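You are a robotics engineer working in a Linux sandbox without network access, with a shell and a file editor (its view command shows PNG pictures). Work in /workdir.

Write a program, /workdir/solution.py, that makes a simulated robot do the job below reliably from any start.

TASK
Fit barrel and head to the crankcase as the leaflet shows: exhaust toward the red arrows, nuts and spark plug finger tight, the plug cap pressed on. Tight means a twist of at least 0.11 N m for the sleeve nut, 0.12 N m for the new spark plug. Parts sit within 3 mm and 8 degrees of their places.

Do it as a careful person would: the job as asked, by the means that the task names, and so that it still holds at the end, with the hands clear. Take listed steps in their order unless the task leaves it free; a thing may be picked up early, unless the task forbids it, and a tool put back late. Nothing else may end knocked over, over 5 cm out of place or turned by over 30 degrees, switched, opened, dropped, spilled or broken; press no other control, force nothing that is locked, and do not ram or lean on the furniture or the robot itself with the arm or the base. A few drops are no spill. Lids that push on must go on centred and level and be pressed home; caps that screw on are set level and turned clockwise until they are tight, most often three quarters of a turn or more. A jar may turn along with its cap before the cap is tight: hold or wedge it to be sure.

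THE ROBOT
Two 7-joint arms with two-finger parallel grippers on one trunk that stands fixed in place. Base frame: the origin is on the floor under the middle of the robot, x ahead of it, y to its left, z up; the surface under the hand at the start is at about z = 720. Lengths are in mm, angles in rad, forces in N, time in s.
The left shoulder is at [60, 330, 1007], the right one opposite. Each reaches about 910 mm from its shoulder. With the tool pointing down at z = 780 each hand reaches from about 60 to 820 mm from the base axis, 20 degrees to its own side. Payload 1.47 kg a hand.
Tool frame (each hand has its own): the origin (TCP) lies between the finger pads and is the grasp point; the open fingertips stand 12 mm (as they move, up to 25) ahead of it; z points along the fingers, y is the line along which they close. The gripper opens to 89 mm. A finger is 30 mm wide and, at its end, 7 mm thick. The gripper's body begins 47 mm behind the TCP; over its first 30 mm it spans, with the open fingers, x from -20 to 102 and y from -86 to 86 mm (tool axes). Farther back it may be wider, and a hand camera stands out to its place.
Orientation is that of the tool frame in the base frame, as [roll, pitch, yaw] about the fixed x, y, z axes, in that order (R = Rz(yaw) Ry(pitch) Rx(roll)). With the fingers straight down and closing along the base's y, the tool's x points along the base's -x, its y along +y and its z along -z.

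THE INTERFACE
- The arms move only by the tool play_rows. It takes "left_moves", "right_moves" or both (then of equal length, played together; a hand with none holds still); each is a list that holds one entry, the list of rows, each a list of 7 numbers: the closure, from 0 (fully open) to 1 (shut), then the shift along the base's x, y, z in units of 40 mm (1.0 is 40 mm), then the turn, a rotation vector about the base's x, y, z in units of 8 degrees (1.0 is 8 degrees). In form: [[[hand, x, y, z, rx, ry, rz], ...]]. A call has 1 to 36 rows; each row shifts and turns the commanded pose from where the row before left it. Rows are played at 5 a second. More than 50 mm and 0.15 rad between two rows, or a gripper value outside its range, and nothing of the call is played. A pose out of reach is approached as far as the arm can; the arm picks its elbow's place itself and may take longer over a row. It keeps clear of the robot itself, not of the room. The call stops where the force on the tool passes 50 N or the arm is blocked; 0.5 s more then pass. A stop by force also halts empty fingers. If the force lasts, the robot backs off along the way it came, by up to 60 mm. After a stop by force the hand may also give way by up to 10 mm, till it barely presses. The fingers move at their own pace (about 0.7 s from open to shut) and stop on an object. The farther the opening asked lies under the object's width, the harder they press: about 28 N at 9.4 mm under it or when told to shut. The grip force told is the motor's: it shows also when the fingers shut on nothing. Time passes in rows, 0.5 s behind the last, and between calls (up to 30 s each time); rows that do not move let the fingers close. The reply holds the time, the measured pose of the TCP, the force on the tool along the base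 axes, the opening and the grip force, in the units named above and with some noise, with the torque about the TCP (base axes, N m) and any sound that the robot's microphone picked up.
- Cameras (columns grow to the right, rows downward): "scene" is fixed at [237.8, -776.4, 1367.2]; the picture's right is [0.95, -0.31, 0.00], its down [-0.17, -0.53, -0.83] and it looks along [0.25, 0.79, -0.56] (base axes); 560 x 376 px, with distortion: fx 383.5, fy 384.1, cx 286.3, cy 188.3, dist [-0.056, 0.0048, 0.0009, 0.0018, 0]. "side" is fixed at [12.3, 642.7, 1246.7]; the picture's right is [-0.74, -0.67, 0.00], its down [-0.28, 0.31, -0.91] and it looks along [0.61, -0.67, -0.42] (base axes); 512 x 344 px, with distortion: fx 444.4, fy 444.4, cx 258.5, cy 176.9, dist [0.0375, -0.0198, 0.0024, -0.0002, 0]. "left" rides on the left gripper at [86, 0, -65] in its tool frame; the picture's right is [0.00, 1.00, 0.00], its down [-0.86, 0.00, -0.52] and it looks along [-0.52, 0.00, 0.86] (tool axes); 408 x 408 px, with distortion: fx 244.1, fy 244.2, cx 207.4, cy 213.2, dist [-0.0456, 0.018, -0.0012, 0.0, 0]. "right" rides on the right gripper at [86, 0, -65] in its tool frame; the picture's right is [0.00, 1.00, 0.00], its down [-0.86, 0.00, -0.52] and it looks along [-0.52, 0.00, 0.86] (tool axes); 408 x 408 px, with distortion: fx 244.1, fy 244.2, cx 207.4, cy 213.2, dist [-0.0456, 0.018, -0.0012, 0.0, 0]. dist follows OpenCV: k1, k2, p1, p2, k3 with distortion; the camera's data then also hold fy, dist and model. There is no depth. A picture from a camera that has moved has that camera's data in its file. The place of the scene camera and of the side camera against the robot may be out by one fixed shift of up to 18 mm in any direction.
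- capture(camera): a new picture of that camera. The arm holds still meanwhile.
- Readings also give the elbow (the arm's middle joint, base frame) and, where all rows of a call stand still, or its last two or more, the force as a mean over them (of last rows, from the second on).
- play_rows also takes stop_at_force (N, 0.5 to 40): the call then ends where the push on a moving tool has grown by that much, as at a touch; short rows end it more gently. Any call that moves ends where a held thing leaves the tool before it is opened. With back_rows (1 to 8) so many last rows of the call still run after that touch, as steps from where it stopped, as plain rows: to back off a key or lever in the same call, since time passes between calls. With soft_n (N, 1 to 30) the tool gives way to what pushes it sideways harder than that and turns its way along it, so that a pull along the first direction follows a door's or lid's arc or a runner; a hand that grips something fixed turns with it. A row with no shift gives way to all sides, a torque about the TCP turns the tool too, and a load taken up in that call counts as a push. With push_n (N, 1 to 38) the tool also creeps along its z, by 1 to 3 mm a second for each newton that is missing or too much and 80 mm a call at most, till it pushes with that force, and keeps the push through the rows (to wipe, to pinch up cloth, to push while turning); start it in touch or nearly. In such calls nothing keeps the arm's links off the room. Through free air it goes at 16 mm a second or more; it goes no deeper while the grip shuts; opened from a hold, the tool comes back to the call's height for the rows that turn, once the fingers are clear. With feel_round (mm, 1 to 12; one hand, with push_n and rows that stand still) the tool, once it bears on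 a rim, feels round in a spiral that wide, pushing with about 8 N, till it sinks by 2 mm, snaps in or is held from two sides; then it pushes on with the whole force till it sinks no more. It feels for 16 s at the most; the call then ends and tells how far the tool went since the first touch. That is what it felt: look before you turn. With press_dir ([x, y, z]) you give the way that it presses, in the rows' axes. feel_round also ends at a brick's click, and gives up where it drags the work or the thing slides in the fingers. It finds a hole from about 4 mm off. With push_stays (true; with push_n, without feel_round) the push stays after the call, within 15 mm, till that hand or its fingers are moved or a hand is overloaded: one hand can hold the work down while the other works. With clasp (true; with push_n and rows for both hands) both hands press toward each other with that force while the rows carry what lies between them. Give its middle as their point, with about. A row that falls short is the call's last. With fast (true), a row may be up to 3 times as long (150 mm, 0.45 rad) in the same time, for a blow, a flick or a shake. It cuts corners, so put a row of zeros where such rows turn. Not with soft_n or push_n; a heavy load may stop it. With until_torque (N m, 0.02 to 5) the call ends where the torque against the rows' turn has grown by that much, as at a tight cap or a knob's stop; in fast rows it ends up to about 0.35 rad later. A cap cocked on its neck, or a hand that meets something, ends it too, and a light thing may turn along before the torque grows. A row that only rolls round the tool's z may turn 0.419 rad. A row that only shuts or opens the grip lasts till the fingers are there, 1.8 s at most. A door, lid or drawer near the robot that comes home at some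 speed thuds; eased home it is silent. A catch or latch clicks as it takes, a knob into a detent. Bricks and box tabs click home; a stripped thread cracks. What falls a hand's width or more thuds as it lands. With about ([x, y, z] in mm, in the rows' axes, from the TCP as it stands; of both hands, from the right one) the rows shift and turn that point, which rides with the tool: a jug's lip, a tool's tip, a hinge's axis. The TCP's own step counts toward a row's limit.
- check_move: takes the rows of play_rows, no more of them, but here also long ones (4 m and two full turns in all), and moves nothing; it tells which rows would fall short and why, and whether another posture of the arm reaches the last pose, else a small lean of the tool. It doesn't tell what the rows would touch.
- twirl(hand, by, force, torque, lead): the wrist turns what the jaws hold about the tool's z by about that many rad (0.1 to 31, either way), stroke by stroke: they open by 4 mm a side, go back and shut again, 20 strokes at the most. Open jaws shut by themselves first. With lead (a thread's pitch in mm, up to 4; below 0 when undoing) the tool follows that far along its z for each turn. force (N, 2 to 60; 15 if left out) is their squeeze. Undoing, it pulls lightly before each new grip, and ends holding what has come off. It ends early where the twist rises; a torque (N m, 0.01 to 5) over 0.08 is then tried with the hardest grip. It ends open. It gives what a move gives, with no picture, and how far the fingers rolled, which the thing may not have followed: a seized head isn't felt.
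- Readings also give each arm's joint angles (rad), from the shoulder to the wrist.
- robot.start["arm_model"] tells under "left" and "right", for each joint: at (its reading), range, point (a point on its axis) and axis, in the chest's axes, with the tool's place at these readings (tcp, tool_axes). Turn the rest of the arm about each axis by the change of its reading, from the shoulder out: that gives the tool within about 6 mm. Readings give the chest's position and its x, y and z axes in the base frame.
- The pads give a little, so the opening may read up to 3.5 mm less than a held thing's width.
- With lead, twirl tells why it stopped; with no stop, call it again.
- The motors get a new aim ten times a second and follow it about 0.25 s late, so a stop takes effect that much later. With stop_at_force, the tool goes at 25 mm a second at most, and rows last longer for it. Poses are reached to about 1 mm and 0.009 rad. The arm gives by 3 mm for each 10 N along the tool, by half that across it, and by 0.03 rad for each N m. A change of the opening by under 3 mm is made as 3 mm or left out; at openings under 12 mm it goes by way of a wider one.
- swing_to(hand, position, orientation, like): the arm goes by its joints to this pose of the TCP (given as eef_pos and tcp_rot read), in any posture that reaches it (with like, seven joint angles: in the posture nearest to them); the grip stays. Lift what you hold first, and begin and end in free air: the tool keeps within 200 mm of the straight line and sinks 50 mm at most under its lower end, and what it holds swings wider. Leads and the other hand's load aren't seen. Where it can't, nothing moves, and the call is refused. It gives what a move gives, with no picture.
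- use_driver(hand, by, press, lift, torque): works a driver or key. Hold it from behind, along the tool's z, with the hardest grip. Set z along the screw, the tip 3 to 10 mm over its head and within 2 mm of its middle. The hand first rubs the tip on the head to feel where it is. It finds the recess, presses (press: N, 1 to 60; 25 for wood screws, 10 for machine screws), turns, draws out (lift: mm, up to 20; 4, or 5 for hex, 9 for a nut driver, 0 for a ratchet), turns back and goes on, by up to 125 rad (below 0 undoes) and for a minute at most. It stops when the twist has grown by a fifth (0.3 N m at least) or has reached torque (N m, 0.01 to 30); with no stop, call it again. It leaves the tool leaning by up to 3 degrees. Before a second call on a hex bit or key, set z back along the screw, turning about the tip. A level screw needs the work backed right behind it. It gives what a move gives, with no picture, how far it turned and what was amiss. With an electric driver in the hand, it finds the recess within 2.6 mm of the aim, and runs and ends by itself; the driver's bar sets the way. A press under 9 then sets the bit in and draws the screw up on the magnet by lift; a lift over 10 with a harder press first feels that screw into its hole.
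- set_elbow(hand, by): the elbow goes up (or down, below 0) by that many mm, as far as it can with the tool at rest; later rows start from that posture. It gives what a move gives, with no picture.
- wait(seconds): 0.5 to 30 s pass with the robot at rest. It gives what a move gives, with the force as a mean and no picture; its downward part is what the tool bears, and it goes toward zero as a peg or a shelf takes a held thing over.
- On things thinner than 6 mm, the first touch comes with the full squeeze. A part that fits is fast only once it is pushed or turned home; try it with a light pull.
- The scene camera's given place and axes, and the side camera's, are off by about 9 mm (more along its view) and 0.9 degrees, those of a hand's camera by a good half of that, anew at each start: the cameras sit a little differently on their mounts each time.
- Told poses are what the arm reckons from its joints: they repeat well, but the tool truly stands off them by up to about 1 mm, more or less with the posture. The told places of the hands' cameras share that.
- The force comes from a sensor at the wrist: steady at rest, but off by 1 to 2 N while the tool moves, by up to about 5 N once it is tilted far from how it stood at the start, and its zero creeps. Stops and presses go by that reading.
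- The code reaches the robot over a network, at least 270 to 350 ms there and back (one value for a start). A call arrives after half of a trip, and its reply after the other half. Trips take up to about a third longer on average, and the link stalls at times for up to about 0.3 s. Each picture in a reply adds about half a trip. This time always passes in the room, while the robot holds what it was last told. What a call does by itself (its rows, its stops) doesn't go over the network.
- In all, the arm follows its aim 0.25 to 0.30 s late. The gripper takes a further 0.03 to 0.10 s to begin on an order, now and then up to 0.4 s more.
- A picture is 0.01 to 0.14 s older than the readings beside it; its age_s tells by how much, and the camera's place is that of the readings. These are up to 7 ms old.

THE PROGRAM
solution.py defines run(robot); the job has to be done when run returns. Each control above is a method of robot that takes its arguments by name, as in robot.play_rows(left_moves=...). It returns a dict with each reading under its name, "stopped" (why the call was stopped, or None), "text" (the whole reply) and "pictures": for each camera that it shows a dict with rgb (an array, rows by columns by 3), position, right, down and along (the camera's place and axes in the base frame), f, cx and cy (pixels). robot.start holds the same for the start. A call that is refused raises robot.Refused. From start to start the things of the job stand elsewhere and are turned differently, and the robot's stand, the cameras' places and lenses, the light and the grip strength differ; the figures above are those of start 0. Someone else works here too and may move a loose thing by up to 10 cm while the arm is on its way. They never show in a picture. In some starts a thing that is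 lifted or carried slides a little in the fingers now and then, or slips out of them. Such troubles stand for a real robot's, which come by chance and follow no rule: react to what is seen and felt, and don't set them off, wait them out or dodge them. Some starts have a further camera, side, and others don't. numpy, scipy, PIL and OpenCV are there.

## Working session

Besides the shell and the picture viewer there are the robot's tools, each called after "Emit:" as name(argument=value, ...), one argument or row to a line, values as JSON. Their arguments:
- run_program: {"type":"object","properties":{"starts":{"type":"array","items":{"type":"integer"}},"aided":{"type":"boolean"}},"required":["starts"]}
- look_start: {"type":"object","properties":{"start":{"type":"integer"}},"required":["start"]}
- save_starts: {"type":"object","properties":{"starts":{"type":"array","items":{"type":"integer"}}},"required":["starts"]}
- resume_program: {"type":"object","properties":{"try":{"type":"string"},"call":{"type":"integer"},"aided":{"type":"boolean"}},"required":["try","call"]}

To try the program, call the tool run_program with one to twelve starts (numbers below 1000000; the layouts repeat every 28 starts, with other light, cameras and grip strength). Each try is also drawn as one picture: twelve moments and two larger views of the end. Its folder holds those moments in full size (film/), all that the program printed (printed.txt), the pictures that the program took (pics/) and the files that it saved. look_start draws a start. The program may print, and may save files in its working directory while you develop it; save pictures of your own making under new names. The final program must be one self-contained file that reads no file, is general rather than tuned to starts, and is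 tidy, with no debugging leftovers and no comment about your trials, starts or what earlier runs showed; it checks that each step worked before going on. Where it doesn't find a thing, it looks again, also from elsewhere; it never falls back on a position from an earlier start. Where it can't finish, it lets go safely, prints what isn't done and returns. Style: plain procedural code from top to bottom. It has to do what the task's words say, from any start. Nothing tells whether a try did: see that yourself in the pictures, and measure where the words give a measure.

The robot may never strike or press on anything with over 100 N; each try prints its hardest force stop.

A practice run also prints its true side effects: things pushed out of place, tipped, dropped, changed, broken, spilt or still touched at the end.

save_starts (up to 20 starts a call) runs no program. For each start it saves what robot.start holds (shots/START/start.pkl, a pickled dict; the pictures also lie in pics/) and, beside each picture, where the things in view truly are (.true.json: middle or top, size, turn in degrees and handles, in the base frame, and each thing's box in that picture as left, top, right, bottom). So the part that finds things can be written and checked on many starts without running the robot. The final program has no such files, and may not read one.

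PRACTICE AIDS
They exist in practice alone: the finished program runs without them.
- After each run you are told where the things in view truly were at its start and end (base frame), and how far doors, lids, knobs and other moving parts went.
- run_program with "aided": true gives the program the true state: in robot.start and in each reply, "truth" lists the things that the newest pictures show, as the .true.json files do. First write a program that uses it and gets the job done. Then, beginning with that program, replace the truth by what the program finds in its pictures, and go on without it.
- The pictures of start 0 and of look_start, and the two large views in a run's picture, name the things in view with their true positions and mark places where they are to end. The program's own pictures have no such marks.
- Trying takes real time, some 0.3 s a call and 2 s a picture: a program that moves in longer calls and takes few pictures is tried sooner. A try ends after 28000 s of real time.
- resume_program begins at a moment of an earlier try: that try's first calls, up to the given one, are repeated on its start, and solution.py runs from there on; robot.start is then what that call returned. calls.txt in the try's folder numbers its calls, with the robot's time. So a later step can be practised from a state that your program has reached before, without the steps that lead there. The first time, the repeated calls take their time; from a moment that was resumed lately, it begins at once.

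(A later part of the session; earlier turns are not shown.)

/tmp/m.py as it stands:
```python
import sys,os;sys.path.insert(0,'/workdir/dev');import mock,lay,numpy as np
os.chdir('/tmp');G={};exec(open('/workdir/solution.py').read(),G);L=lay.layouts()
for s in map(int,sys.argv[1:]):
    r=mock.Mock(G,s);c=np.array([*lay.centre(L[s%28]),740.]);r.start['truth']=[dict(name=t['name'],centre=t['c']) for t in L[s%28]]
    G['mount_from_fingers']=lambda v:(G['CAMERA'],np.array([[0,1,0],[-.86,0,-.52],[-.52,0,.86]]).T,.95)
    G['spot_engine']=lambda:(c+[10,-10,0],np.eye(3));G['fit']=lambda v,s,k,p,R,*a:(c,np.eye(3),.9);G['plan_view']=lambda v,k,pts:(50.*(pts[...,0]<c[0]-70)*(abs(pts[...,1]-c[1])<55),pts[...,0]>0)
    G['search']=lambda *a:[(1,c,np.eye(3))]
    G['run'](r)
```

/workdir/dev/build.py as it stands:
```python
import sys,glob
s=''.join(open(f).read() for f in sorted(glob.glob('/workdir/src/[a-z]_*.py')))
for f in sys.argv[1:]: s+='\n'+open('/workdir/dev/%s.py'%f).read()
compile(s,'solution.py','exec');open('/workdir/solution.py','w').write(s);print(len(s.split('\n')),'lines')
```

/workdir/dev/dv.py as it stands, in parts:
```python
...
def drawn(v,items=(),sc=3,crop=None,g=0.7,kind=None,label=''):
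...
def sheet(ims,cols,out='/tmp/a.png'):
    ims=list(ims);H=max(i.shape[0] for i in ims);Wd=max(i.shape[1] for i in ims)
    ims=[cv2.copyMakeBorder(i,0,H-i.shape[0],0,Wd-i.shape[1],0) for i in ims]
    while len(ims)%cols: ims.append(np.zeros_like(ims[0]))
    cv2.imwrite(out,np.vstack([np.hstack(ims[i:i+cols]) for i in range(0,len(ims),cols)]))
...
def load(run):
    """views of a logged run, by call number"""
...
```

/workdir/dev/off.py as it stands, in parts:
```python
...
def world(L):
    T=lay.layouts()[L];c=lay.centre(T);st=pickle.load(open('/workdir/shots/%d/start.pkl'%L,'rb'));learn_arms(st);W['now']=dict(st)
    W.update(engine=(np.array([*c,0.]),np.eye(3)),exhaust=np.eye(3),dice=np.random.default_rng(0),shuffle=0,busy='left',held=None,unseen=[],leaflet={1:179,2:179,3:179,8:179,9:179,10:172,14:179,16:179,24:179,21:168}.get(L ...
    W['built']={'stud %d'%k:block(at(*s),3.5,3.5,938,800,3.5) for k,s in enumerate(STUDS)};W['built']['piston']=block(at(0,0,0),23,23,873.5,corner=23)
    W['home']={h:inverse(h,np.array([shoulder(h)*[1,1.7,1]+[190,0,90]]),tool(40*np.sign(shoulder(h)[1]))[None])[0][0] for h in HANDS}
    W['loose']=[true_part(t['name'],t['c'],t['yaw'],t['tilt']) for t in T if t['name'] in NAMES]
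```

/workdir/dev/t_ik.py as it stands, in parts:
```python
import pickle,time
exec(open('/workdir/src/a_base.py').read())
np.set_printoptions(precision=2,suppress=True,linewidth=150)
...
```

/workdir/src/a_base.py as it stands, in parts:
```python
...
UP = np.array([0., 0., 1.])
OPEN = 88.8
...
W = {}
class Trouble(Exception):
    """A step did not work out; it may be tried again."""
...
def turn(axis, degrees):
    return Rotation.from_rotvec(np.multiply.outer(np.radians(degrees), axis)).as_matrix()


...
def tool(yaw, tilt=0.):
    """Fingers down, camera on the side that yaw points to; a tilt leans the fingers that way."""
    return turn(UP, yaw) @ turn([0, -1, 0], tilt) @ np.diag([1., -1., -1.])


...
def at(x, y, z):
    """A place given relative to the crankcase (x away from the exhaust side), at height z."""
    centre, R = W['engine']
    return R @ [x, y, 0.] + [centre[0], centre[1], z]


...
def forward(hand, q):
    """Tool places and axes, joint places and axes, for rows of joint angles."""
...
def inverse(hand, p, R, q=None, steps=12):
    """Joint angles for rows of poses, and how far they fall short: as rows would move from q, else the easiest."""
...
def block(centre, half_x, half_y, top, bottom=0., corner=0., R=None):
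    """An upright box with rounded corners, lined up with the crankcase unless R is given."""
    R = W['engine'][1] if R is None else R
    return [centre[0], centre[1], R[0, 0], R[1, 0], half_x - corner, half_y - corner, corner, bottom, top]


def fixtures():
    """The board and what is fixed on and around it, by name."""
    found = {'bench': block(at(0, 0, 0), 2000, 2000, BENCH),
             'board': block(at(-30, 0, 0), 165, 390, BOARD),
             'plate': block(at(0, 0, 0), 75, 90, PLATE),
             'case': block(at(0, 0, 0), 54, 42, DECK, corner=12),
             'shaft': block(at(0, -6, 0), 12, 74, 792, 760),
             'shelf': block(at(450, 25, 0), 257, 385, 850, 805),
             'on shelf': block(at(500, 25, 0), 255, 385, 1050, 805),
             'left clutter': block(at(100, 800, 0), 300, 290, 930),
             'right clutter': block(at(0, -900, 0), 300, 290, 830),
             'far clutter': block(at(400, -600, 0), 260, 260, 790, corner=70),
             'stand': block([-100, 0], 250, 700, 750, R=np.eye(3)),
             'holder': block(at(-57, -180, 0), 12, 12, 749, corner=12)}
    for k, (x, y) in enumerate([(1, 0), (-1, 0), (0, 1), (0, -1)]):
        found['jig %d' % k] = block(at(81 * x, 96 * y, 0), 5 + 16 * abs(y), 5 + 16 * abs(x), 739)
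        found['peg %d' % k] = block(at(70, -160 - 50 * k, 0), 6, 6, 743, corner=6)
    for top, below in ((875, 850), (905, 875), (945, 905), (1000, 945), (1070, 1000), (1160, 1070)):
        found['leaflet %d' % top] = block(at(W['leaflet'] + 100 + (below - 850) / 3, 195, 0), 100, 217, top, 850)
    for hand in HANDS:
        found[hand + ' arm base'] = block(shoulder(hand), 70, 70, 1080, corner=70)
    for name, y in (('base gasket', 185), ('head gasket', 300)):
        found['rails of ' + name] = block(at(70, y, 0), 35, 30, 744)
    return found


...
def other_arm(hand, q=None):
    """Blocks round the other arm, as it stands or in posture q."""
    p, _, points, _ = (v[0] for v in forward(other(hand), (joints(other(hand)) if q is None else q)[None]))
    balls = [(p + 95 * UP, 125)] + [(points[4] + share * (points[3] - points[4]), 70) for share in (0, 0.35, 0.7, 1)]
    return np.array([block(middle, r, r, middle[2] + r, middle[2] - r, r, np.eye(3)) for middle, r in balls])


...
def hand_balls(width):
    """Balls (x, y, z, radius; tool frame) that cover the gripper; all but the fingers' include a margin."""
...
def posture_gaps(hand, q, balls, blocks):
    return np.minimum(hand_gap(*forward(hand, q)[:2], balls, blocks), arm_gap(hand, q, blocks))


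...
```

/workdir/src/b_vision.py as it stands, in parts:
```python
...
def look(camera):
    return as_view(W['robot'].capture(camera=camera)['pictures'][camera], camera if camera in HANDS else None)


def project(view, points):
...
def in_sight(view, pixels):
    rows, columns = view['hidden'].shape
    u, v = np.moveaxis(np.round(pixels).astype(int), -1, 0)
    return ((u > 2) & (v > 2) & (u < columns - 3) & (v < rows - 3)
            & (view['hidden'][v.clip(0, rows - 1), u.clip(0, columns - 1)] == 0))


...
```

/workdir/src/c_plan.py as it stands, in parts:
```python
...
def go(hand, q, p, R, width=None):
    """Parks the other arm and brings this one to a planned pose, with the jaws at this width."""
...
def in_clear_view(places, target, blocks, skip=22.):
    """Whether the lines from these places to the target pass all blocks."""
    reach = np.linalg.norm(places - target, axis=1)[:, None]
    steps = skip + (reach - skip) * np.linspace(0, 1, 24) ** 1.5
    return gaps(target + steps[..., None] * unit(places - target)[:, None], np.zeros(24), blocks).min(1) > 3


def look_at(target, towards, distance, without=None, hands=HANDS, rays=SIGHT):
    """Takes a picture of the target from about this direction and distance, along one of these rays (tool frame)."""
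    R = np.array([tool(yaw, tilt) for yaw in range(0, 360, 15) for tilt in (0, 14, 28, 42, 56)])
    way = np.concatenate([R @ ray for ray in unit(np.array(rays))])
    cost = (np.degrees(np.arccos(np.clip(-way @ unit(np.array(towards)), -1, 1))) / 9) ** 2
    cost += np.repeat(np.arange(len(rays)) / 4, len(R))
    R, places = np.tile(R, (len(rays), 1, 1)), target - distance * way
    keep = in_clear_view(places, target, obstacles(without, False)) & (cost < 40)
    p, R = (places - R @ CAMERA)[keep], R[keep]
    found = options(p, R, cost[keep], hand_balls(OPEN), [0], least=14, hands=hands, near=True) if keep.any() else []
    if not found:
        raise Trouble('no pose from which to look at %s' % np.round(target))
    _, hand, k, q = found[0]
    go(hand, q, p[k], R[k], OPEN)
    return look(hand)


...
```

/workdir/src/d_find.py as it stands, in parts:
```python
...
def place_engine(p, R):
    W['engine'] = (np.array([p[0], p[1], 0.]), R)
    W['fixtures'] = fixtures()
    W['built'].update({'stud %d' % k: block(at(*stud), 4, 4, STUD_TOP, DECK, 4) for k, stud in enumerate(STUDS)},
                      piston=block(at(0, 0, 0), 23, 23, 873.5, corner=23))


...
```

View /workdir/runs/022_start1/film.png

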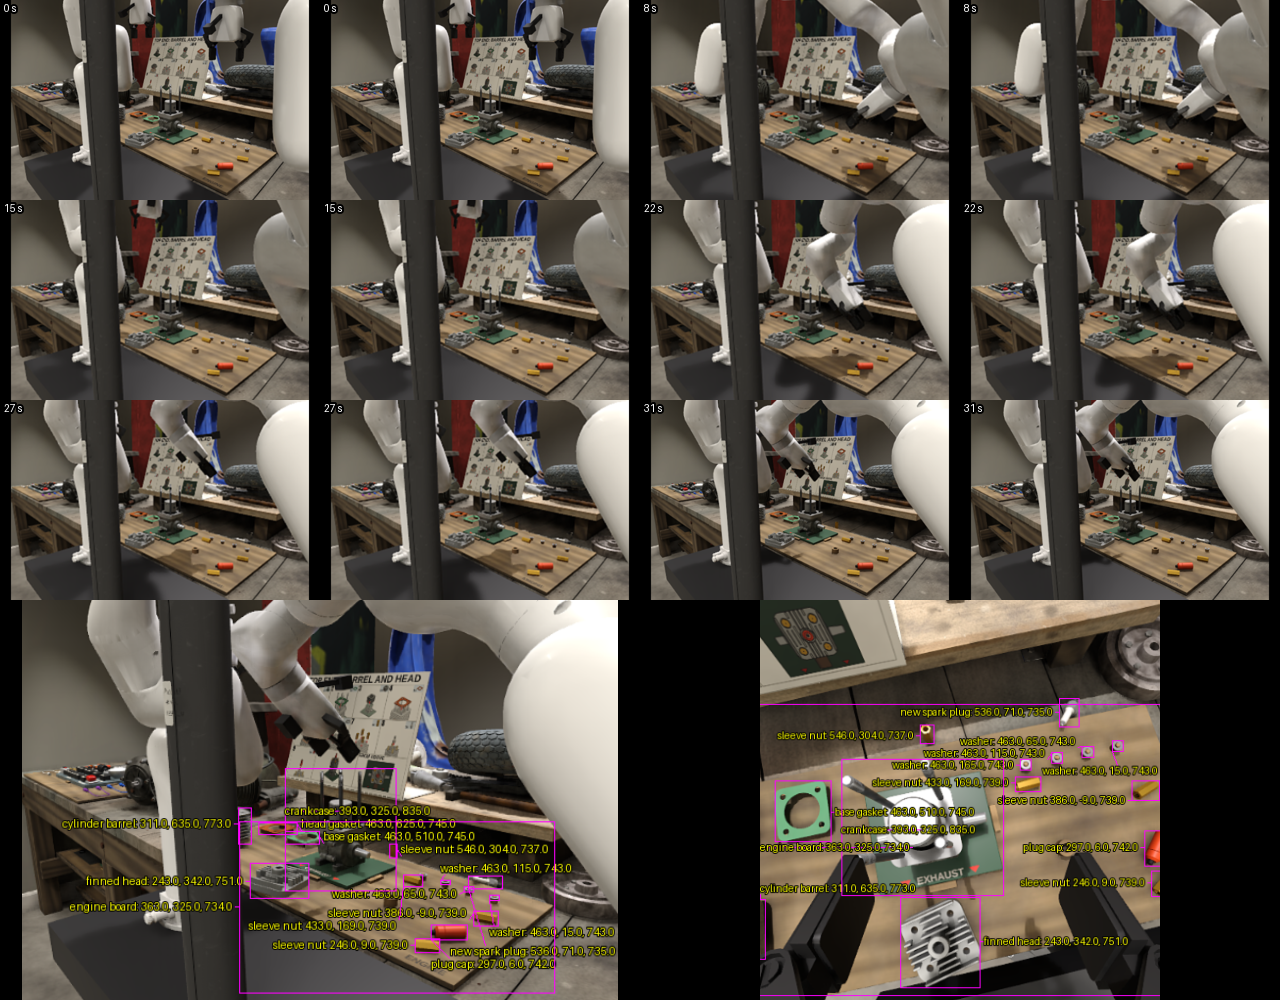

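```bash
cd /workdir && python - <<'E'
import re
s=open('src/a_base.py').read()
s=s.replace("""    balls = [(p + 95 * UP, 125)] + [(points[4] + share * (points[3] - points[4]), 70) for share in (0, 0.35, 0.7, 1)]
""","""    balls = [(p + 95 * UP, 125)] + [(points[3] + share * (points[end] - points[3]), 75)
                                    for end in (1, 4) for share in (0, 0.35, 0.7, 1)]
""")
open('src/a_base.py','w').write(s)
s=open('src/c_plan.py').read()
s=s.replace("""    if not found:
        raise Trouble('no pose from which to look at %s' % np.round(target))
    _, hand, k, q = found[0]
    go(hand, q, p[k], R[k], OPEN)
    return look(hand)
""","""    for _, hand, k, q in found[:13:4]:
        try:
            go(hand, q, p[k], R[k], OPEN)
            return look(hand)
        except Trouble as trouble:
            print(trouble)
    raise Trouble('no pose from which to look at %s' % np.round(target))
""")
open('src/c_plan.py','w').write(s)
E
cat > /tmp/t.py <<'E'
exec(open('/workdir/dev/dv.py').read())
import sys;sys.path.insert(0,'/workdir/dev');import lay
exec(open('/workdir/dev/off.py').read())
world(1)
print(forward('left',W['home']['left'][None])[2][0])
for p,y in (([339,286,989],0),([320,330,985],0),([364,241,994],0)):
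  for yaw in (0,20,40,60):
    R=tool(yaw,42);q,e=inverse('right',np.array([p],float),R[None]);b=other_arm('right',W['home']['left'])
    print(p,yaw,e,forward('right',q)[2][0,3:5].ravel(),posture_gaps('right',q,hand_balls(88),b))
E
python /tmp/t.py; python dev/build.py wrap x_survey; python /tmp/m.py 1 3
```

```text
[[  59.97  329.99 1006.9 ]
 [  59.97  329.99 1006.9 ]
 [ -89.74  245.84 1244.26]
 [ -60.22  277.45 1274.06]
 [ 192.43  511.27 1343.65]
 [ 192.43  511.27 1343.65]
 [ 249.88  560.96 1246.7 ]]
[339, 286, 989] 0 [0.] [  60.31 -119.65 1217.46  171.54  210.13 1170.34] [24.05]
[339, 286, 989] 20 [0.] [  64.92 -157.79 1249.59  195.31  155.6  1159.39] [40.]
[339, 286, 989] 40 [0.] [  75.27 -181.41 1264.32  225.08  111.6  1141.61] [40.]
[339, 286, 989] 60 [0.] [  94.05 -195.09 1269.98  237.09   89.53 1122.04] [40.]
[320, 330, 985] 0 [0.] [  60.56  -85.04 1175.94  150.3   254.32 1164.33] [-3.09]
[320, 330, 985] 20 [0.] [  57.57 -124.48 1222.16  174.18  199.64 1153.6 ] [18.42]
[320, 330, 985] 40 [0.] [  67.19 -149.34 1243.31  204.82  155.74 1136.82] [40.]
[320, 330, 985] 60 [0.] [  89.89 -164.68 1252.56  224.06  131.06 1118.8 ] [40.]
[364, 241, 994] 0 [0.] [  68.82 -153.93 1246.69  197.93  165.08 1176.59] [40.]
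[364, 241, 994] 20 [0.] [  76.99 -191.92 1270.    221.5   110.62 1165.4 ] [40.]
[364, 241, 994] 40 [0.] [  86.38 -214.21 1279.79  249.75   66.63 1146.4 ] [40.]
[364, 241, 994] 60 [0.] [  98.02 -224.62 1282.61  251.83   49.9  1126.61] [40.]
1165 lines
1 [0. 0.] 0.0 0.0 [np.float32(1.2), np.float32(1.02), np.float32(0.78)] 28.0
80.0 4.384108502
3 [0. 0.] 0.0 0.0 [np.float32(1.21), np.float32(1.01), np.float32(0.78)] 22.0
no pose from which to look at [857. -29. 727.]
56.0 7.028072005
```

```bash
cd /workdir && python - <<'E'
import cv2,numpy as np,glob
ims=[cv2.resize(cv2.imread(f),(560,376)) for f in ['runs/022_start1/film/'+sorted(__import__('os').listdir('runs/022_start1/film'))[-1]]+sorted(glob.glob('shots/*/pics/*side.png'))[:3]]
cv2.imwrite('/tmp/a.png',np.vstack([np.hstack(ims[:2]),np.hstack(ims[2:])]))
E
python - <<'E'
import pickle
D=pickle.load(open('/workdir/shots/1/start.pkl','rb'));p=D['pictures']['scene'];print(p['position'],p['along'])
E
```

```text
[-282.7 -322.6 1103.8] [ 0.6807  0.6944 -0.2334]
```

View /tmp/a.png

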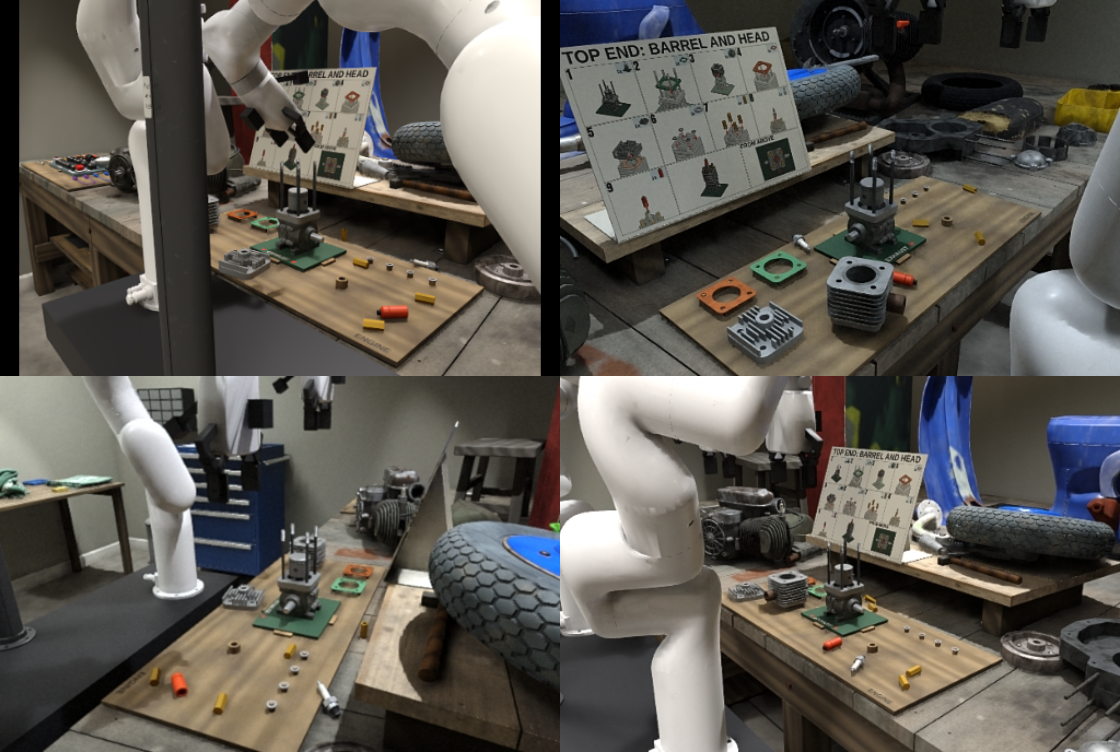

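```bash
cd /workdir && python - <<'E'
s=open('src/a_base.py').read()
s=s.replace("""             'holder': block(""","""             'post': block([-100, 0], 40, 40, 1600, R=np.eye(3)),
             'holder': block(""")
open('src/a_base.py','w').write(s)
E
python dev/build.py wrap x_survey; python /tmp/m.py 1 | tail -1
```

```text
1166 lines
78.0 5.649808803000001
```

Emit:
run_program(
  starts=[1,3,10,11,21,23,25,55],
  aided=true,
)

```text
start 1: the program ran to its end; ended at 92 s after 57 calls; force stops 0; side effects: none; picture: runs/023_start1/film.png
truly, at the start (base frame, mm): base gasket middle [463.0, 510.0, 745.0], turned -90.0 degrees; cylinder barrel middle [311.0, 635.0, 773.0], turned 177.0 degrees; head gasket middle [463.0, 625.0, 745.0], turned -90.0 degrees; finned head middle [243.0, 342.0, 751.0], turned 12.0 degrees; washer middle [463.0, 165.0, 743.0], turned -90.0 degrees; washer middle [463.0, 115.0, 743.0], turned -90.0 degrees; washer middle [463.0, 65.0, 743.0], turned -90.0 degrees; washer middle [463.0, 15.0, 743.0], turned -90.0 degrees; sleeve nut middle [246.0, 9.0, 739.0], turned 25.0 degrees; sleeve nut middle [546.0, 304.0, 737.0], turned 2.0 degrees; sleeve nut middle [386.0, -9.0, 739.0], turned 12.0 degrees; sleeve nut middle [433.0, 169.0, 739.0], turned -2.0 degrees; new spark plug middle [536.0, 71.0, 735.0], turned -8.0 degrees; plug cap middle [297.0, 6.0, 742.0], turned 74.0 degrees; leaflet middle [642.0, 515.0, 995.0], turned -90.0 degrees; hammer middle [686.0, 123.0, 861.0], turned -93.0 degrees
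truly, at the end (base frame, mm): base gasket middle [463.0, 510.0, 745.0], turned -90.0 degrees; cylinder barrel middle [311.0, 635.0, 773.0], turned 177.0 degrees; head gasket middle [463.0, 625.0, 745.0], turned -90.0 degrees; finned head middle [243.0, 342.0, 751.0], turned 12.0 degrees; washer middle [463.0, 165.0, 743.0], turned -90.0 degrees; washer middle [463.0, 115.0, 743.0], turned -90.0 degrees; washer middle [463.0, 65.0, 743.0], turned -90.0 degrees; washer middle [463.0, 15.0, 743.0], turned -90.0 degrees; sleeve nut middle [246.0, 9.0, 739.0], turned 25.0 degrees; sleeve nut middle [546.0, 304.0, 737.0], turned 2.0 degrees; sleeve nut middle [386.0, -9.0, 739.0], turned 12.0 degrees; sleeve nut middle [433.0, 169.0, 739.0], turned -2.0 degrees; new spark plug middle [536.0, 71.0, 735.0], turned -8.0 degrees; plug cap middle [342.0, 96.0, 742.0], turned -49.0 degrees; leaflet middle [642.0, 515.0, 995.0], turned -90.0 degrees; crankcase middle [393.0, 325.0, 835.0], turned -90.0 degrees
1 [1.1 0.6] -0.12565384900161336 -0.12565384900161336 [np.float32(1.2), np.float32(1.02), np.float32(0.79)] 31.2
91.6 4.826192046

start 3: the program ran to its end; ended at 70 s after 43 calls; force stops 0; side effects: none; picture: runs/023_start3/film.png
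truly, at the start (base frame, mm): base gasket middle [763.0, 160.0, 745.0], turned -90.0 degrees; cylinder barrel middle [626.0, 155.0, 773.0], turned -90.0 degrees; head gasket middle [763.0, 275.0, 745.0], turned -90.0 degrees; finned head middle [659.0, 329.0, 751.0], turned 90.0 degrees; washer middle [763.0, -185.0, 743.0], turned -90.0 degrees; washer middle [763.0, -235.0, 743.0], turned -90.0 degrees; washer middle [763.0, -285.0, 743.0], turned -90.0 degrees; washer middle [763.0, -335.0, 743.0], turned -90.0 degrees; sleeve nut middle [857.0, -29.0, 727.0], turned 7.0 degrees; sleeve nut middle [747.0, -404.0, 739.0], turned -53.0 degrees; sleeve nut middle [654.0, -340.0, 739.0], turned -132.0 degrees; sleeve nut middle [562.0, -235.0, 739.0], turned -6.0 degrees; new spark plug middle [556.0, 8.0, 742.0], turned -123.0 degrees; plug cap middle [634.0, -156.0, 742.0], turned -61.0 degrees; crankcase middle [693.0, -25.0, 835.0], turned -90.0 degrees; engine board middle [663.0, -25.0, 734.0], turned -90.0 degrees
truly, at the end (base frame, mm): base gasket middle [763.0, 160.0, 745.0], turned -90.0 degrees; cylinder barrel middle [626.0, 155.0, 773.0], turned -90.0 degrees; head gasket middle [763.0, 275.0, 745.0], turned -90.0 degrees; finned head middle [659.0, 329.0, 751.0], turned 90.0 degrees; sleeve nut middle [857.0, -29.0, 727.0], turned 7.0 degrees; sleeve nut middle [747.0, -404.0, 739.0], turned -53.0 degrees; sleeve nut middle [654.0, -340.0, 739.0], turned -132.0 degrees; sleeve nut middle [562.0, -235.0, 739.0], turned -6.0 degrees; new spark plug middle [556.0, 8.0, 742.0], turned -123.0 degrees; plug cap middle [634.0, -156.0, 742.0], turned -61.0 degrees; spark plug middle [841.0, 501.0, 926.0], turned -90.0 degrees; leaflet middle [932.0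, 177.0, 995.0], turned -88.0 degrees; crankcase middle [693.0, -25.0, 835.0], turned -90.0 degrees; engine board middle [663.0, -25.0, 734.0], turned -90.0 degrees; old engine middle [886.0, 694.0, 852.0], turned -90.0 degrees
3 [-0.2  0.5] 0.04622580366333767 0.04622580366333767 [np.float32(1.13), np.float32(1.01), np.float32(0.85)] 26.8
no pose from which to look at [857. -29. 727.]
69.5 3.56495519

start 10: the program ran to its end; ended at 80 s after 42 calls; force stops 0; side effects: none; picture: runs/023_start10/film.png
truly, at the start (base frame, mm): base gasket middle [663.0, 160.0, 745.0], turned -90.0 degrees; cylinder barrel middle [526.0, 155.0, 773.0], turned -90.0 degrees; head gasket middle [663.0, 275.0, 745.0], turned -90.0 degrees; finned head middle [480.0, 292.0, 751.0], turned 170.0 degrees; washer middle [663.0, -185.0, 743.0], turned -90.0 degrees; washer middle [663.0, -235.0, 743.0], turned -90.0 degrees; washer middle [663.0, -285.0, 743.0], turned -90.0 degrees; washer middle [663.0, -335.0, 743.0], turned -90.0 degrees; sleeve nut middle [734.0, 32.0, 736.0], turned 1.0 degrees; sleeve nut middle [691.0, -28.0, 739.0], turned -18.0 degrees; sleeve nut middle [476.0, -362.0, 739.0], turned -30.0 degrees; sleeve nut middle [523.0, -343.0, 739.0], turned -87.0 degrees; new spark plug middle [449.0, -251.0, 742.0], turned -152.0 degrees; plug cap middle [464.0, -142.0, 742.0], turned -178.0 degrees; crankcase middle [593.0, -25.0, 835.0], turned -90.0 degrees
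truly, at the end (base frame, mm): base gasket middle [663.0, 160.0, 745.0], turned -90.0 degrees; cylinder barrel middle [526.0, 155.0, 773.0], turned -90.0 degrees; head gasket middle [663.0, 275.0, 745.0], turned -90.0 degrees; finned head middle [480.0, 292.0, 751.0], turned 170.0 degrees; washer middle [663.0, -185.0, 743.0], turned -90.0 degrees; washer middle [663.0, -235.0, 743.0], turned -90.0 degrees; washer middle [663.0, -285.0, 743.0], turned -90.0 degrees; washer middle [663.0, -335.0, 743.0], turned -90.0 degrees; sleeve nut middle [734.0, 32.0, 736.0], turned 1.0 degrees; sleeve nut middle [691.0, -28.0, 739.0], turned -18.0 degrees; sleeve nut middle [476.0, -362.0, 739.0], turned -30.0 degrees; sleeve nut middle [523.0, -343.0, 739.0], turned -87.0 degrees; new spark plug middle [449.0, -251.0, 742.0], turned -152.0 degrees; plug cap middle [464.0, -142.0, 742.0], turned -178.0 degrees; crankcase middle [593.0, -25.0, 835.0], turned -90.0 degrees; engine board middle [563.0, -25.0, 734.0], turned -90.0 degrees
10 [-0.8  0.1] 0.13979032403721842 0.13979032403721842 [np.float32(1.14), np.float32(1.03), np.float32(0.84)] 42.3
no pose from which to look at [734.  32. 736.]
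78.8 5.615504616

start 11: the program ran to its end; ended at 84 s after 50 calls; force stops 0; side effects: none; picture: runs/023_start11/film.png
truly, at the start (base frame, mm): base gasket middle [713.0, 160.0, 745.0], turned -90.0 degrees; cylinder barrel middle [565.0, 153.0, 773.0], turned -108.0 degrees; head gasket middle [713.0, 275.0, 745.0], turned -90.0 degrees; finned head middle [550.0, 327.0, 751.0], turned 121.0 degrees; washer middle [713.0, -185.0, 743.0], turned -90.0 degrees; washer middle [713.0, -235.0, 743.0], turned -90.0 degrees; washer middle [713.0, -285.0, 743.0], turned -90.0 degrees; washer middle [713.0, -335.0, 743.0], turned -90.0 degrees; sleeve nut middle [506.0, -211.0, 739.0], turned -131.0 degrees; sleeve nut middle [716.0, -373.0, 739.0], turned 179.0 degrees; sleeve nut middle [572.0, -147.0, 739.0], turned 3.0 degrees; sleeve nut middle [611.0, -181.0, 739.0], turned -35.0 degrees; new spark plug middle [539.0, -37.0, 744.0], turned -131.0 degrees; plug cap middle [614.0, -351.0, 742.0], turned -140.0 degrees; crankcase middle [643.0, -25.0, 835.0], turned -90.0 degrees; engine board middle [613.0, -25.0, 734.0], turned -90.0 degrees
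truly, at the end (base frame, mm): base gasket middle [713.0, 160.0, 745.0], turned -90.0 degrees; cylinder barrel middle [565.0, 153.0, 773.0], turned -108.0 degrees; head gasket middle [713.0, 275.0, 745.0], turned -90.0 degrees; finned head middle [550.0, 327.0, 751.0], turned 121.0 degrees; washer middle [713.0, -185.0, 743.0], turned -90.0 degrees; washer middle [713.0, -235.0, 743.0], turned -90.0 degrees; washer middle [713.0, -285.0, 743.0], turned -90.0 degrees; washer middle [713.0, -335.0, 743.0], turned -90.0 degrees; sleeve nut middle [506.0, -211.0, 739.0], turned -131.0 degrees; sleeve nut middle [716.0, -373.0, 739.0], turned 179.0 degrees; sleeve nut middle [572.0, -147.0, 739.0], turned 3.0 degrees; sleeve nut middle [611.0, -181.0, 739.0], turned -35.0 degrees; new spark plug middle [539.0, -37.0, 744.0], turned -131.0 degrees; plug cap middle [614.0, -351.0, 742.0], turned -140.0 degrees; spark plug middle [791.0, 501.0, 926.0], turned -90.0 degrees; crankcase middle [643.0, -25.0, 835.0], turned -90.0 degrees
11 [ 0.3 -0.8] -0.020322209375385366 -0.020322209375385366 [np.float32(1.23), np.float32(1.02), np.float32(0.75)] 37.9
83.1 4.7035989780000005

start 21: the program ran to its end; ended at 97 s after 51 calls; force stops 0; side effects: none; picture: runs/023_start21/film.png
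truly, at the start (base frame, mm): base gasket middle [563.0, 210.0, 745.0], turned -90.0 degrees; cylinder barrel middle [426.0, 205.0, 773.0], turned -90.0 degrees; head gasket middle [563.0, 325.0, 745.0], turned -90.0 degrees; finned head middle [383.0, 395.0, 751.0], turned 1.0 degrees; washer middle [563.0, -135.0, 743.0], turned -90.0 degrees; washer middle [563.0, -185.0, 743.0], turned -90.0 degrees; washer middle [563.0, -235.0, 743.0], turned -90.0 degrees; washer middle [563.0, -285.0, 743.0], turned -90.0 degrees; sleeve nut middle [591.0, -351.0, 739.0], turned 110.0 degrees; sleeve nut middle [363.0, -307.0, 739.0], turned 133.0 degrees; sleeve nut middle [363.0, -119.0, 739.0], turned 1.0 degrees; sleeve nut middle [635.0, -43.0, 736.0], turned -2.0 degrees; new spark plug middle [364.0, 107.0, 742.0], turned 171.0 degrees; plug cap middle [334.0, 53.0, 742.0], turned -40.0 degrees; crankcase middle [493.0, 25.0, 835.0], turned -90.0 degrees; leaflet middle [735.0, 225.0, 995.0], turned -92.0 degrees
truly, at the end (base frame, mm): base gasket middle [563.0, 210.0, 745.0], turned -90.0 degrees; cylinder barrel middle [426.0, 205.0, 773.0], turned -90.0 degrees; head gasket middle [563.0, 325.0, 745.0], turned -90.0 degrees; finned head middle [383.0, 395.0, 751.0], turned 1.0 degrees; washer middle [563.0, -135.0, 743.0], turned -90.0 degrees; washer middle [563.0, -185.0, 743.0], turned -90.0 degrees; washer middle [563.0, -235.0, 743.0], turned -90.0 degrees; washer middle [563.0, -285.0, 743.0], turned -90.0 degrees; sleeve nut middle [591.0, -351.0, 739.0], turned 110.0 degrees; sleeve nut middle [363.0, -307.0, 739.0], turned 133.0 degrees; sleeve nut middle [363.0, -119.0, 739.0], turned 1.0 degrees; sleeve nut middle [635.0, -43.0, 736.0], turned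 -2.0 degrees; new spark plug middle [364.0, 107.0, 742.0], turned 171.0 degrees; plug cap middle [334.0, 53.0, 742.0], turned -40.0 degrees; spark plug middle [641.0, 551.0, 926.0], turned -90.0 degrees; engine board middle [463.0, 25.0, 734.0], turned -90.0 degrees
21 [ 0.1 -0.9] -0.005482697937795452 -0.005482697937795452 [np.float32(1.19), np.float32(1.03), np.float32(0.77)] 41.5
no free way for the right arm
no free way for the right arm
no free way for the right arm
96.4 10.870842911

start 23: the program ran to its end; ended at 79 s after 44 calls; force stops 0; side effects: none; picture: runs/023_start23/film.png
truly, at the start (base frame, mm): base gasket middle [563.0, 110.0, 745.0], turned -90.0 degrees; cylinder barrel middle [381.0, 111.0, 773.0], turned -49.0 degrees; head gasket middle [563.0, 225.0, 745.0], turned -90.0 degrees; finned head middle [449.0, 287.0, 751.0], turned 75.0 degrees; washer middle [563.0, -235.0, 743.0], turned -90.0 degrees; washer middle [563.0, -285.0, 743.0], turned -90.0 degrees; washer middle [563.0, -335.0, 743.0], turned -90.0 degrees; washer middle [563.0, -385.0, 743.0], turned -90.0 degrees; sleeve nut middle [619.0, -354.0, 739.0], turned 7.0 degrees; sleeve nut middle [596.0, -68.0, 739.0], turned 43.0 degrees; sleeve nut middle [393.0, -422.0, 739.0], turned -173.0 degrees; sleeve nut middle [379.0, -225.0, 739.0], turned 128.0 degrees; new spark plug middle [609.0, -26.0, 742.0], turned -26.0 degrees; plug cap middle [623.0, -248.0, 742.0], turned 126.0 degrees; crankcase middle [493.0, -75.0, 835.0], turned -90.0 degrees; leaflet middle [727.0, 126.0, 995.0], turned -91.0 degrees
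truly, at the end (base frame, mm): base gasket middle [563.0, 110.0, 745.0], turned -90.0 degrees; cylinder barrel middle [381.0, 111.0, 773.0], turned -49.0 degrees; head gasket middle [563.0, 225.0, 745.0], turned -90.0 degrees; finned head middle [449.0, 287.0, 751.0], turned 75.0 degrees; washer middle [563.0, -235.0, 743.0], turned -90.0 degrees; washer middle [563.0, -285.0, 743.0], turned -90.0 degrees; washer middle [563.0, -335.0, 743.0], turned -90.0 degrees; washer middle [563.0, -385.0, 743.0], turned -90.0 degrees; sleeve nut middle [619.0, -354.0, 739.0], turned 7.0 degrees; sleeve nut middle [596.0, -68.0, 739.0], turned 43.0 degrees; sleeve nut middle [393.0, -422.0, 739.0], turned -173.0 degrees; sleeve nut middle [379.0, -225.0, 739.0], turned 128.0 degrees; new spark plug middle [609.0, -26.0, 742.0], turned -26.0 degrees; plug cap middle [623.0, -248.0, 742.0], turned 126.0 degrees; spark plug middle [641.0, 451.0, 926.0], turned -90.0 degrees; leaflet middle [727.0, 126.0, 995.0], turned -91.0 degrees
23 [ 1.  -1.6] -0.08235685918172136 -0.08235685918172136 [np.float32(1.21), np.float32(1.04), np.float32(0.75)] 44.1
no pose from which to look at [596. -68. 739.]
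78.6 6.549746131999999

start 25: the program ran to its end; ended at 87 s after 51 calls; force stops 0; side effects: none; picture: runs/023_start25/film.png
truly, at the start (base frame, mm): base gasket middle [563.0, 210.0, 745.0], turned -90.0 degrees; cylinder barrel middle [432.0, 252.0, 773.0], turned -2.0 degrees; head gasket middle [563.0, 325.0, 745.0], turned -90.0 degrees; finned head middle [432.0, 387.0, 751.0], turned 159.0 degrees; washer middle [563.0, -135.0, 743.0], turned -90.0 degrees; washer middle [563.0, -185.0, 743.0], turned -90.0 degrees; washer middle [563.0, -235.0, 743.0], turned -90.0 degrees; washer middle [563.0, -285.0, 743.0], turned -90.0 degrees; sleeve nut middle [492.0, 152.0, 739.0], turned 21.0 degrees; sleeve nut middle [552.0, -374.0, 727.0], turned 75.0 degrees; sleeve nut middle [363.0, -59.0, 739.0], turned 160.0 degrees; sleeve nut middle [389.0, -284.0, 739.0], turned 78.0 degrees; new spark plug middle [336.0, 10.0, 742.0], turned 30.0 degrees; plug cap middle [514.0, -170.0, 742.0], turned 82.0 degrees; crankcase middle [493.0, 25.0, 835.0], turned -90.0 degrees; engine board middle [463.0, 25.0, 734.0], turned -90.0 degrees
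truly, at the end (base frame, mm): base gasket middle [563.0, 210.0, 745.0], turned -90.0 degrees; cylinder barrel middle [432.0, 252.0, 773.0], turned -2.0 degrees; head gasket middle [563.0, 325.0, 745.0], turned -90.0 degrees; finned head middle [432.0, 387.0, 751.0], turned 159.0 degrees; washer middle [563.0, -135.0, 743.0], turned -90.0 degrees; washer middle [563.0, -185.0, 743.0], turned -90.0 degrees; washer middle [563.0, -235.0, 743.0], turned -90.0 degrees; washer middle [563.0, -285.0, 743.0], turned -90.0 degrees; sleeve nut middle [492.0, 152.0, 739.0], turned 21.0 degrees; sleeve nut middle [552.0, -374.0, 727.0], turned 75.0 degrees; sleeve nut middle [363.0, -59.0, 739.0], turned 160.0 degrees; sleeve nut middle [389.0, -284.0, 739.0], turned 78.0 degrees; new spark plug middle [336.0, 10.0, 742.0], turned 30.0 degrees; plug cap middle [514.0, -170.0, 742.0], turned 82.0 degrees; spark plug middle [641.0, 551.0, 926.0], turned -90.0 degrees; old engine middle [686.0, 744.0, 852.0], turned -90.0 degrees
25 [1.1 0.1] 0.015193901520683504 0.015193901520683504 [np.float32(1.23), np.float32(1.04), np.float32(0.73)] 30.3
86.3 5.35106487

start 55: the program ran to its end; ended at 79 s after 46 calls; force stops 0; side effects: none; picture: runs/023_start55/film.png
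truly, at the start (base frame, mm): base gasket middle [663.0, 10.0, 745.0], turned -90.0 degrees; cylinder barrel middle [466.0, 13.0, 773.0], turned 12.0 degrees; head gasket middle [663.0, 125.0, 745.0], turned -90.0 degrees; finned head middle [539.0, 193.0, 751.0], turned 14.0 degrees; washer middle [663.0, -335.0, 743.0], turned -90.0 degrees; washer middle [663.0, -385.0, 743.0], turned -90.0 degrees; washer middle [663.0, -435.0, 743.0], turned -90.0 degrees; washer middle [663.0, -485.0, 743.0], turned -90.0 degrees; sleeve nut middle [690.0, -298.0, 739.0], turned 156.0 degrees; sleeve nut middle [534.0, -550.0, 739.0], turned -157.0 degrees; sleeve nut middle [618.0, -314.0, 739.0], turned 27.0 degrees; sleeve nut middle [647.0, -534.0, 739.0], turned 25.0 degrees; new spark plug middle [573.0, -326.0, 742.0], turned 58.0 degrees; plug cap middle [571.0, -384.0, 742.0], turned -48.0 degrees; leaflet middle [830.0, 21.0, 995.0], turned -89.0 degrees; crankcase middle [593.0, -175.0, 835.0], turned -90.0 degrees
truly, at the end (base frame, mm): base gasket middle [663.0, 10.0, 745.0], turned -90.0 degrees; cylinder barrel middle [466.0, 13.0, 773.0], turned 12.0 degrees; head gasket middle [663.0, 125.0, 745.0], turned -90.0 degrees; finned head middle [539.0, 193.0, 751.0], turned 14.0 degrees; washer middle [663.0, -335.0, 743.0], turned -90.0 degrees; washer middle [663.0, -385.0, 743.0], turned -90.0 degrees; washer middle [663.0, -435.0, 743.0], turned -90.0 degrees; washer middle [663.0, -485.0, 743.0], turned -90.0 degrees; sleeve nut middle [690.0, -298.0, 739.0], turned 156.0 degrees; sleeve nut middle [534.0, -550.0, 739.0], turned -157.0 degrees; sleeve nut middle [618.0, -314.0, 739.0], turned 27.0 degrees; sleeve nut middle [647.0, -534.0, 739.0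], turned 25.0 degrees; new spark plug middle [573.0, -326.0, 742.0], turned 58.0 degrees; plug cap middle [571.0, -384.0, 742.0], turned -48.0 degrees; spark plug middle [741.0, 351.0, 926.0], turned -90.0 degrees; leaflet middle [830.0, 21.0, 995.0], turned -89.0 degrees
27 [-0.6 -0.2] -0.0922917452329449 -0.0922917452329449 [np.float32(1.19), np.float32(1.03), np.float32(0.78)] 29.6
78.3 3.8499381159999997
```

```bash
cd /workdir && grep -h "mount" runs/023_start{3,10,11,21,23,25,55}/log.txt | awk '{printf "%s ",$NF} END{print ""}'; grep -n -B3 -A3 "no free way" runs/023_start21/log.txt | cut -c1-150 | head -12; cat > /tmp/t.py <<'E'
exec(open('/workdir/dev/dv.py').read())
import sys
V=load('023_start'+sys.argv[1])
vs=[v for v in V.values() if 'calibrate' not in v['where']]
sheet([drawn(v,sc=1,label='%d %s'%(v['call'],v['hand'][0])) for v in vs[:12]],4)
E
python /tmp/t.py 21
```

```text
0.98 0.96 1.00 0.97 0.96 0.83 1.00 0.96 0.81 0.73 0.96 0.99 0.99 0.91 0.76 0.96 0.95 0.92 0.94 0.87 0.95 0.99 0.98 0.92 1.00 0.90 0.72 0.82 0.97 1.00 
45-  39   74.3 . swing r [ 555.6 -153.6  875.7] F [-0.1 -0.4 -0.2] w 88.80 0.10 swing<travel<go<look_at 
46-  40   77.8 . swing r [573.2 -67.2 804.9] F [-0.2 -0.3  0.1] w 88.80 0.00 swing<travel<go<look_at 
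47-  41   77.8 look right look_at
48:  41   77.8 TROUBLE no free way for the right arm travel<go<look_at
49:  41   77.8 TROUBLE no free way for the right arm travel<go<look_at
50:  41   77.8 TROUBLE no free way for the right arm travel<go<look_at
51-  42   85.4 . swing r [ 578.5 -106.1  911.1] F [0.  0.2 0.1] w 88.80 0.00 swing<travel<go<look_at 
52-  43   87.0 . swing r [ 450.6  -71.3 1016.8] F [ 0.1 -0.1 -0.1] w 88.80 0.00 swing<travel<go<look_at 
53-  44   88.8 . swing r [275.3  86.9 866.3] F [-0.4 -0.1  0.2] w 88.80 0.20 swing<travel<go<look_at 
```

View /tmp/a.png

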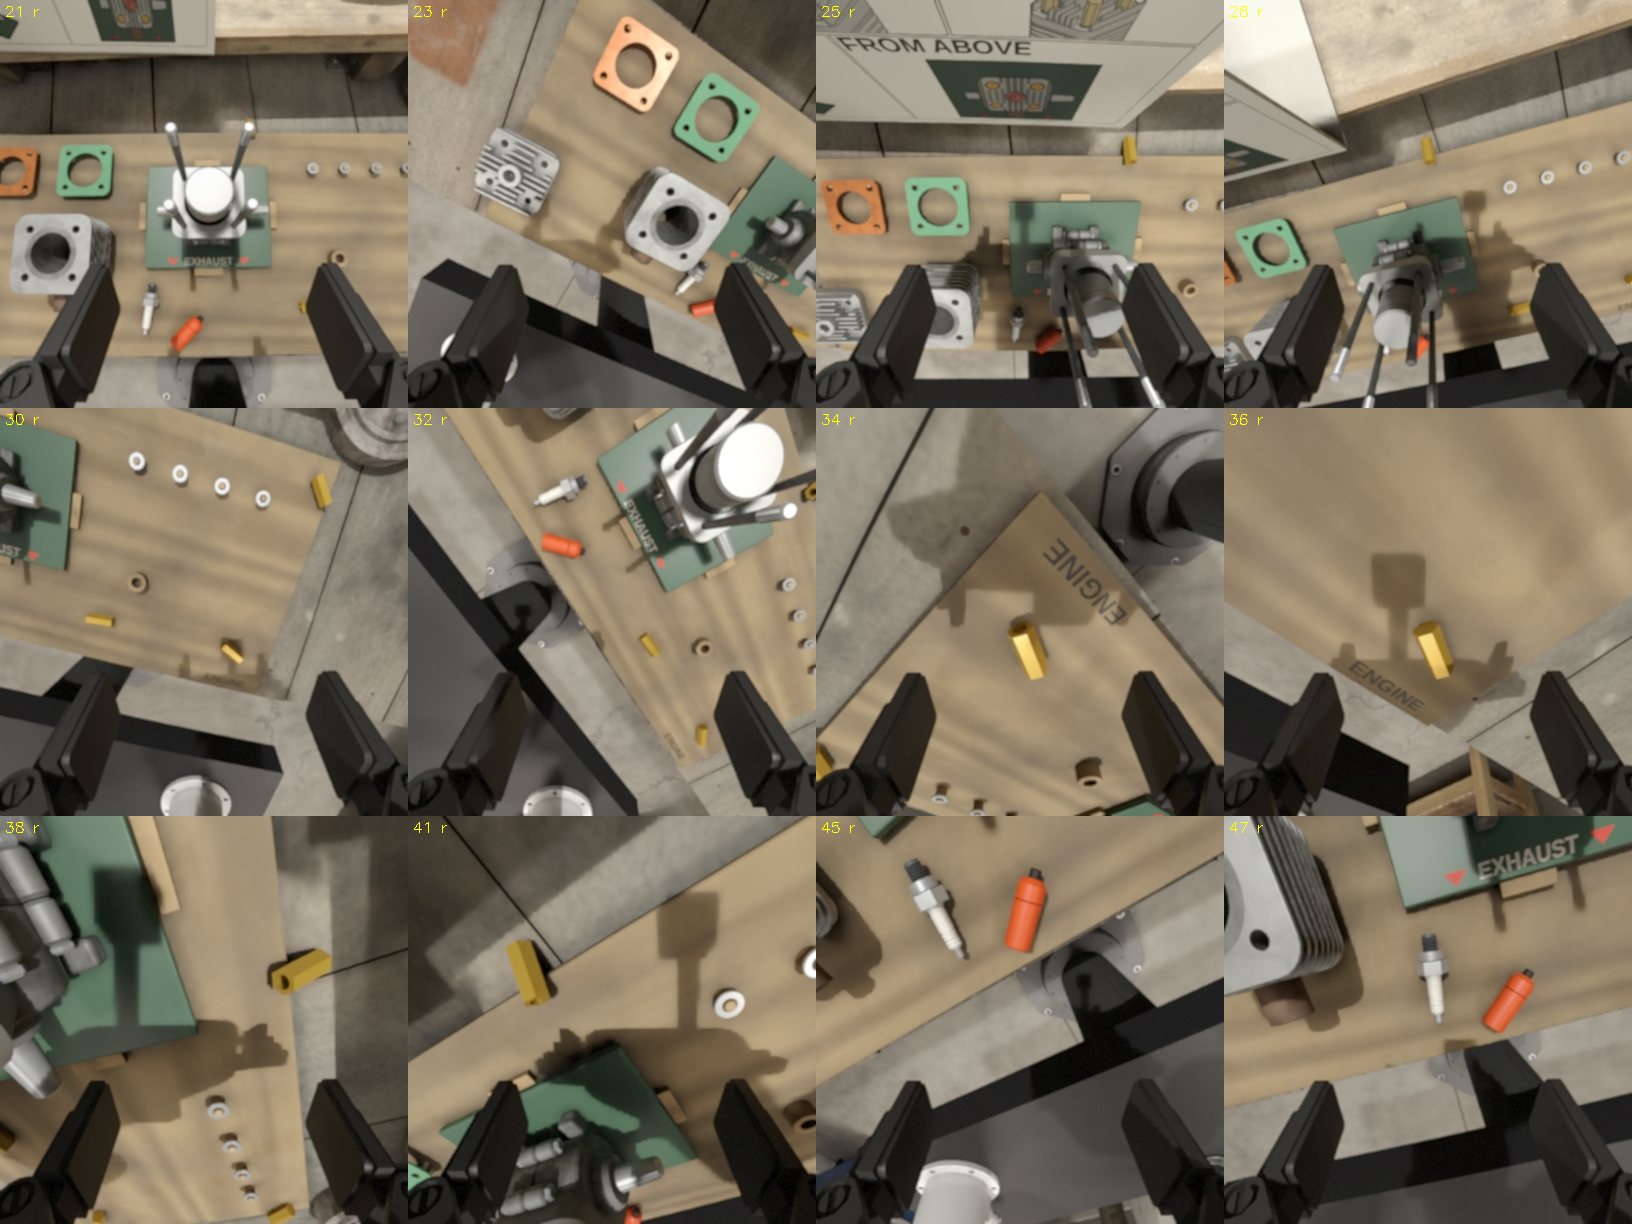

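```bash
cd /workdir && cat > dev/data.py <<'E'
exec(open('/workdir/dev/dv.py').read())
import sys;sys.path.insert(0,'/workdir/dev');import lay
exec(open('/workdir/dev/off.py').read())
def data(s):
    world(s%28);T=W['loose'];V=load('023_start%d'%s);place_engine(*W['engine'])
    vs=[v for v in V.values() if 'calibrate' not in v['where']];n=sum('find_engine' in v['where'] for v in vs)
    if s==1:
        for t in T:
            if t['kind']=='cap': t['p']=np.array([342,96,742.]);t['R']=turn(UP,-49+90)@turn([0,1,0],90)
    return T,vs[:n+5],vs[n+5:]
S=[1,3,10,11,21,23,25,55]
E
cat > /tmp/t.py <<'E'
exec(open('/workdir/dev/data.py').read())
rows={}
for s in S:
    T,sv,cv=data(s)
    for v in sv:
        im=cv2.GaussianBlur(v['rgb'],None,.7)/W['wood'][v['hand']]
        def col(k,p):
            uv=project(v,p)
            if in_sight(v,uv) and in_clear_view(v['place'][None],p,np.array([*W['fixtures'].values(),*W['built'].values()]),35)[0]:
                r,g,b=im[int(round(uv[1])),int(round(uv[0]))];rows.setdefault(k,[]).append([(r-g)/(r+g),(g-b)/(g+b),g])
        for t in T:
            if t['kind'] in('nut','cap'): col(t['kind'],t['p'])
            if t['kind']=='plug': col('plug',t['p']+10*t['R'][:,2]);col('hex',t['p']-10*t['R'][:,2])
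            if 'gasket' in t['kind']: col(t['kind'],t['p']+[33,0,0])
        col('holder',at(-65,-180,748));col('jig',at(0,-96,739));col('jig',at(81,0,739));col('plate',at(62,-70,740));col('arrow',at(-62,-50,740))
        for y in (-100,-250,100): col('wood',at(110,y,732))
for k,r in rows.items(): print('%-12s'%k,len(r),*[np.percentile(np.array(r)[:,i],[3,15,50,85,97]) for i in range(3)])
E
python /tmp/t.py
```

```text
base gasket  31 [-0.31 -0.31 -0.3  -0.29 -0.28] [-0.01 -0.01  0.    0.01  0.02] [153.68 155.82 165.83 192.87 207.92]
head gasket  25 [-0.06  0.01  0.21  0.22  0.22] [-0.02 -0.02  0.2   0.21  0.22] [ 82.93  89.35 102.32 201.1  243.57]
nut          84 [-0.05  0.01  0.04  0.06  0.13] [0.13 0.22 0.33 0.47 0.61] [ 57.06 105.3  149.39 194.09 220.32]
hex          29 [-0.09 -0.09 -0.08 -0.07 -0.02] [-0.17 -0.16 -0.14 -0.13 -0.03] [ 76.23 105.92 172.77 220.09 242.15]
cap          30 [0.   0.22 0.35 0.39 0.45] [-0.03 -0.    0.07  0.14  0.28] [ 60.94  75.27  98.02 126.02 142.33]
holder       30 [0.01 0.01 0.05 0.07 0.13] [0.01 0.03 0.08 0.16 0.34] [ 19.14  29.8   53.5   83.98 100.82]
jig          44 [0.   0.01 0.01 0.04 0.07] [-0.    0.01  0.02  0.07  0.11] [ 58.44  83.93 137.88 162.79 179.5 ]
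plate        35 [-0.22 -0.21 -0.2  -0.15 -0.13] [-0.1  -0.09 -0.07 -0.05 -0.04] [ 87.87  98.98 116.55 137.71 166.22]
arrow        31 [-0.07  0.1   0.15  0.21  0.28] [-0.09 -0.08 -0.06 -0.05 -0.02] [ 35.06  63.78  92.41 109.01 121.96]
wood         95 [-0.02 -0.01 -0.    0.    0.01] [-0.03 -0.02 -0.01  0.    0.01] [100.97 110.09 125.23 141.97 155.63]
plug         28 [-0.09 -0.08 -0.07 -0.06 -0.03] [-0.17 -0.15 -0.13 -0.12 -0.05] [ 88.46 146.64 231.68 246.1  246.62]
```

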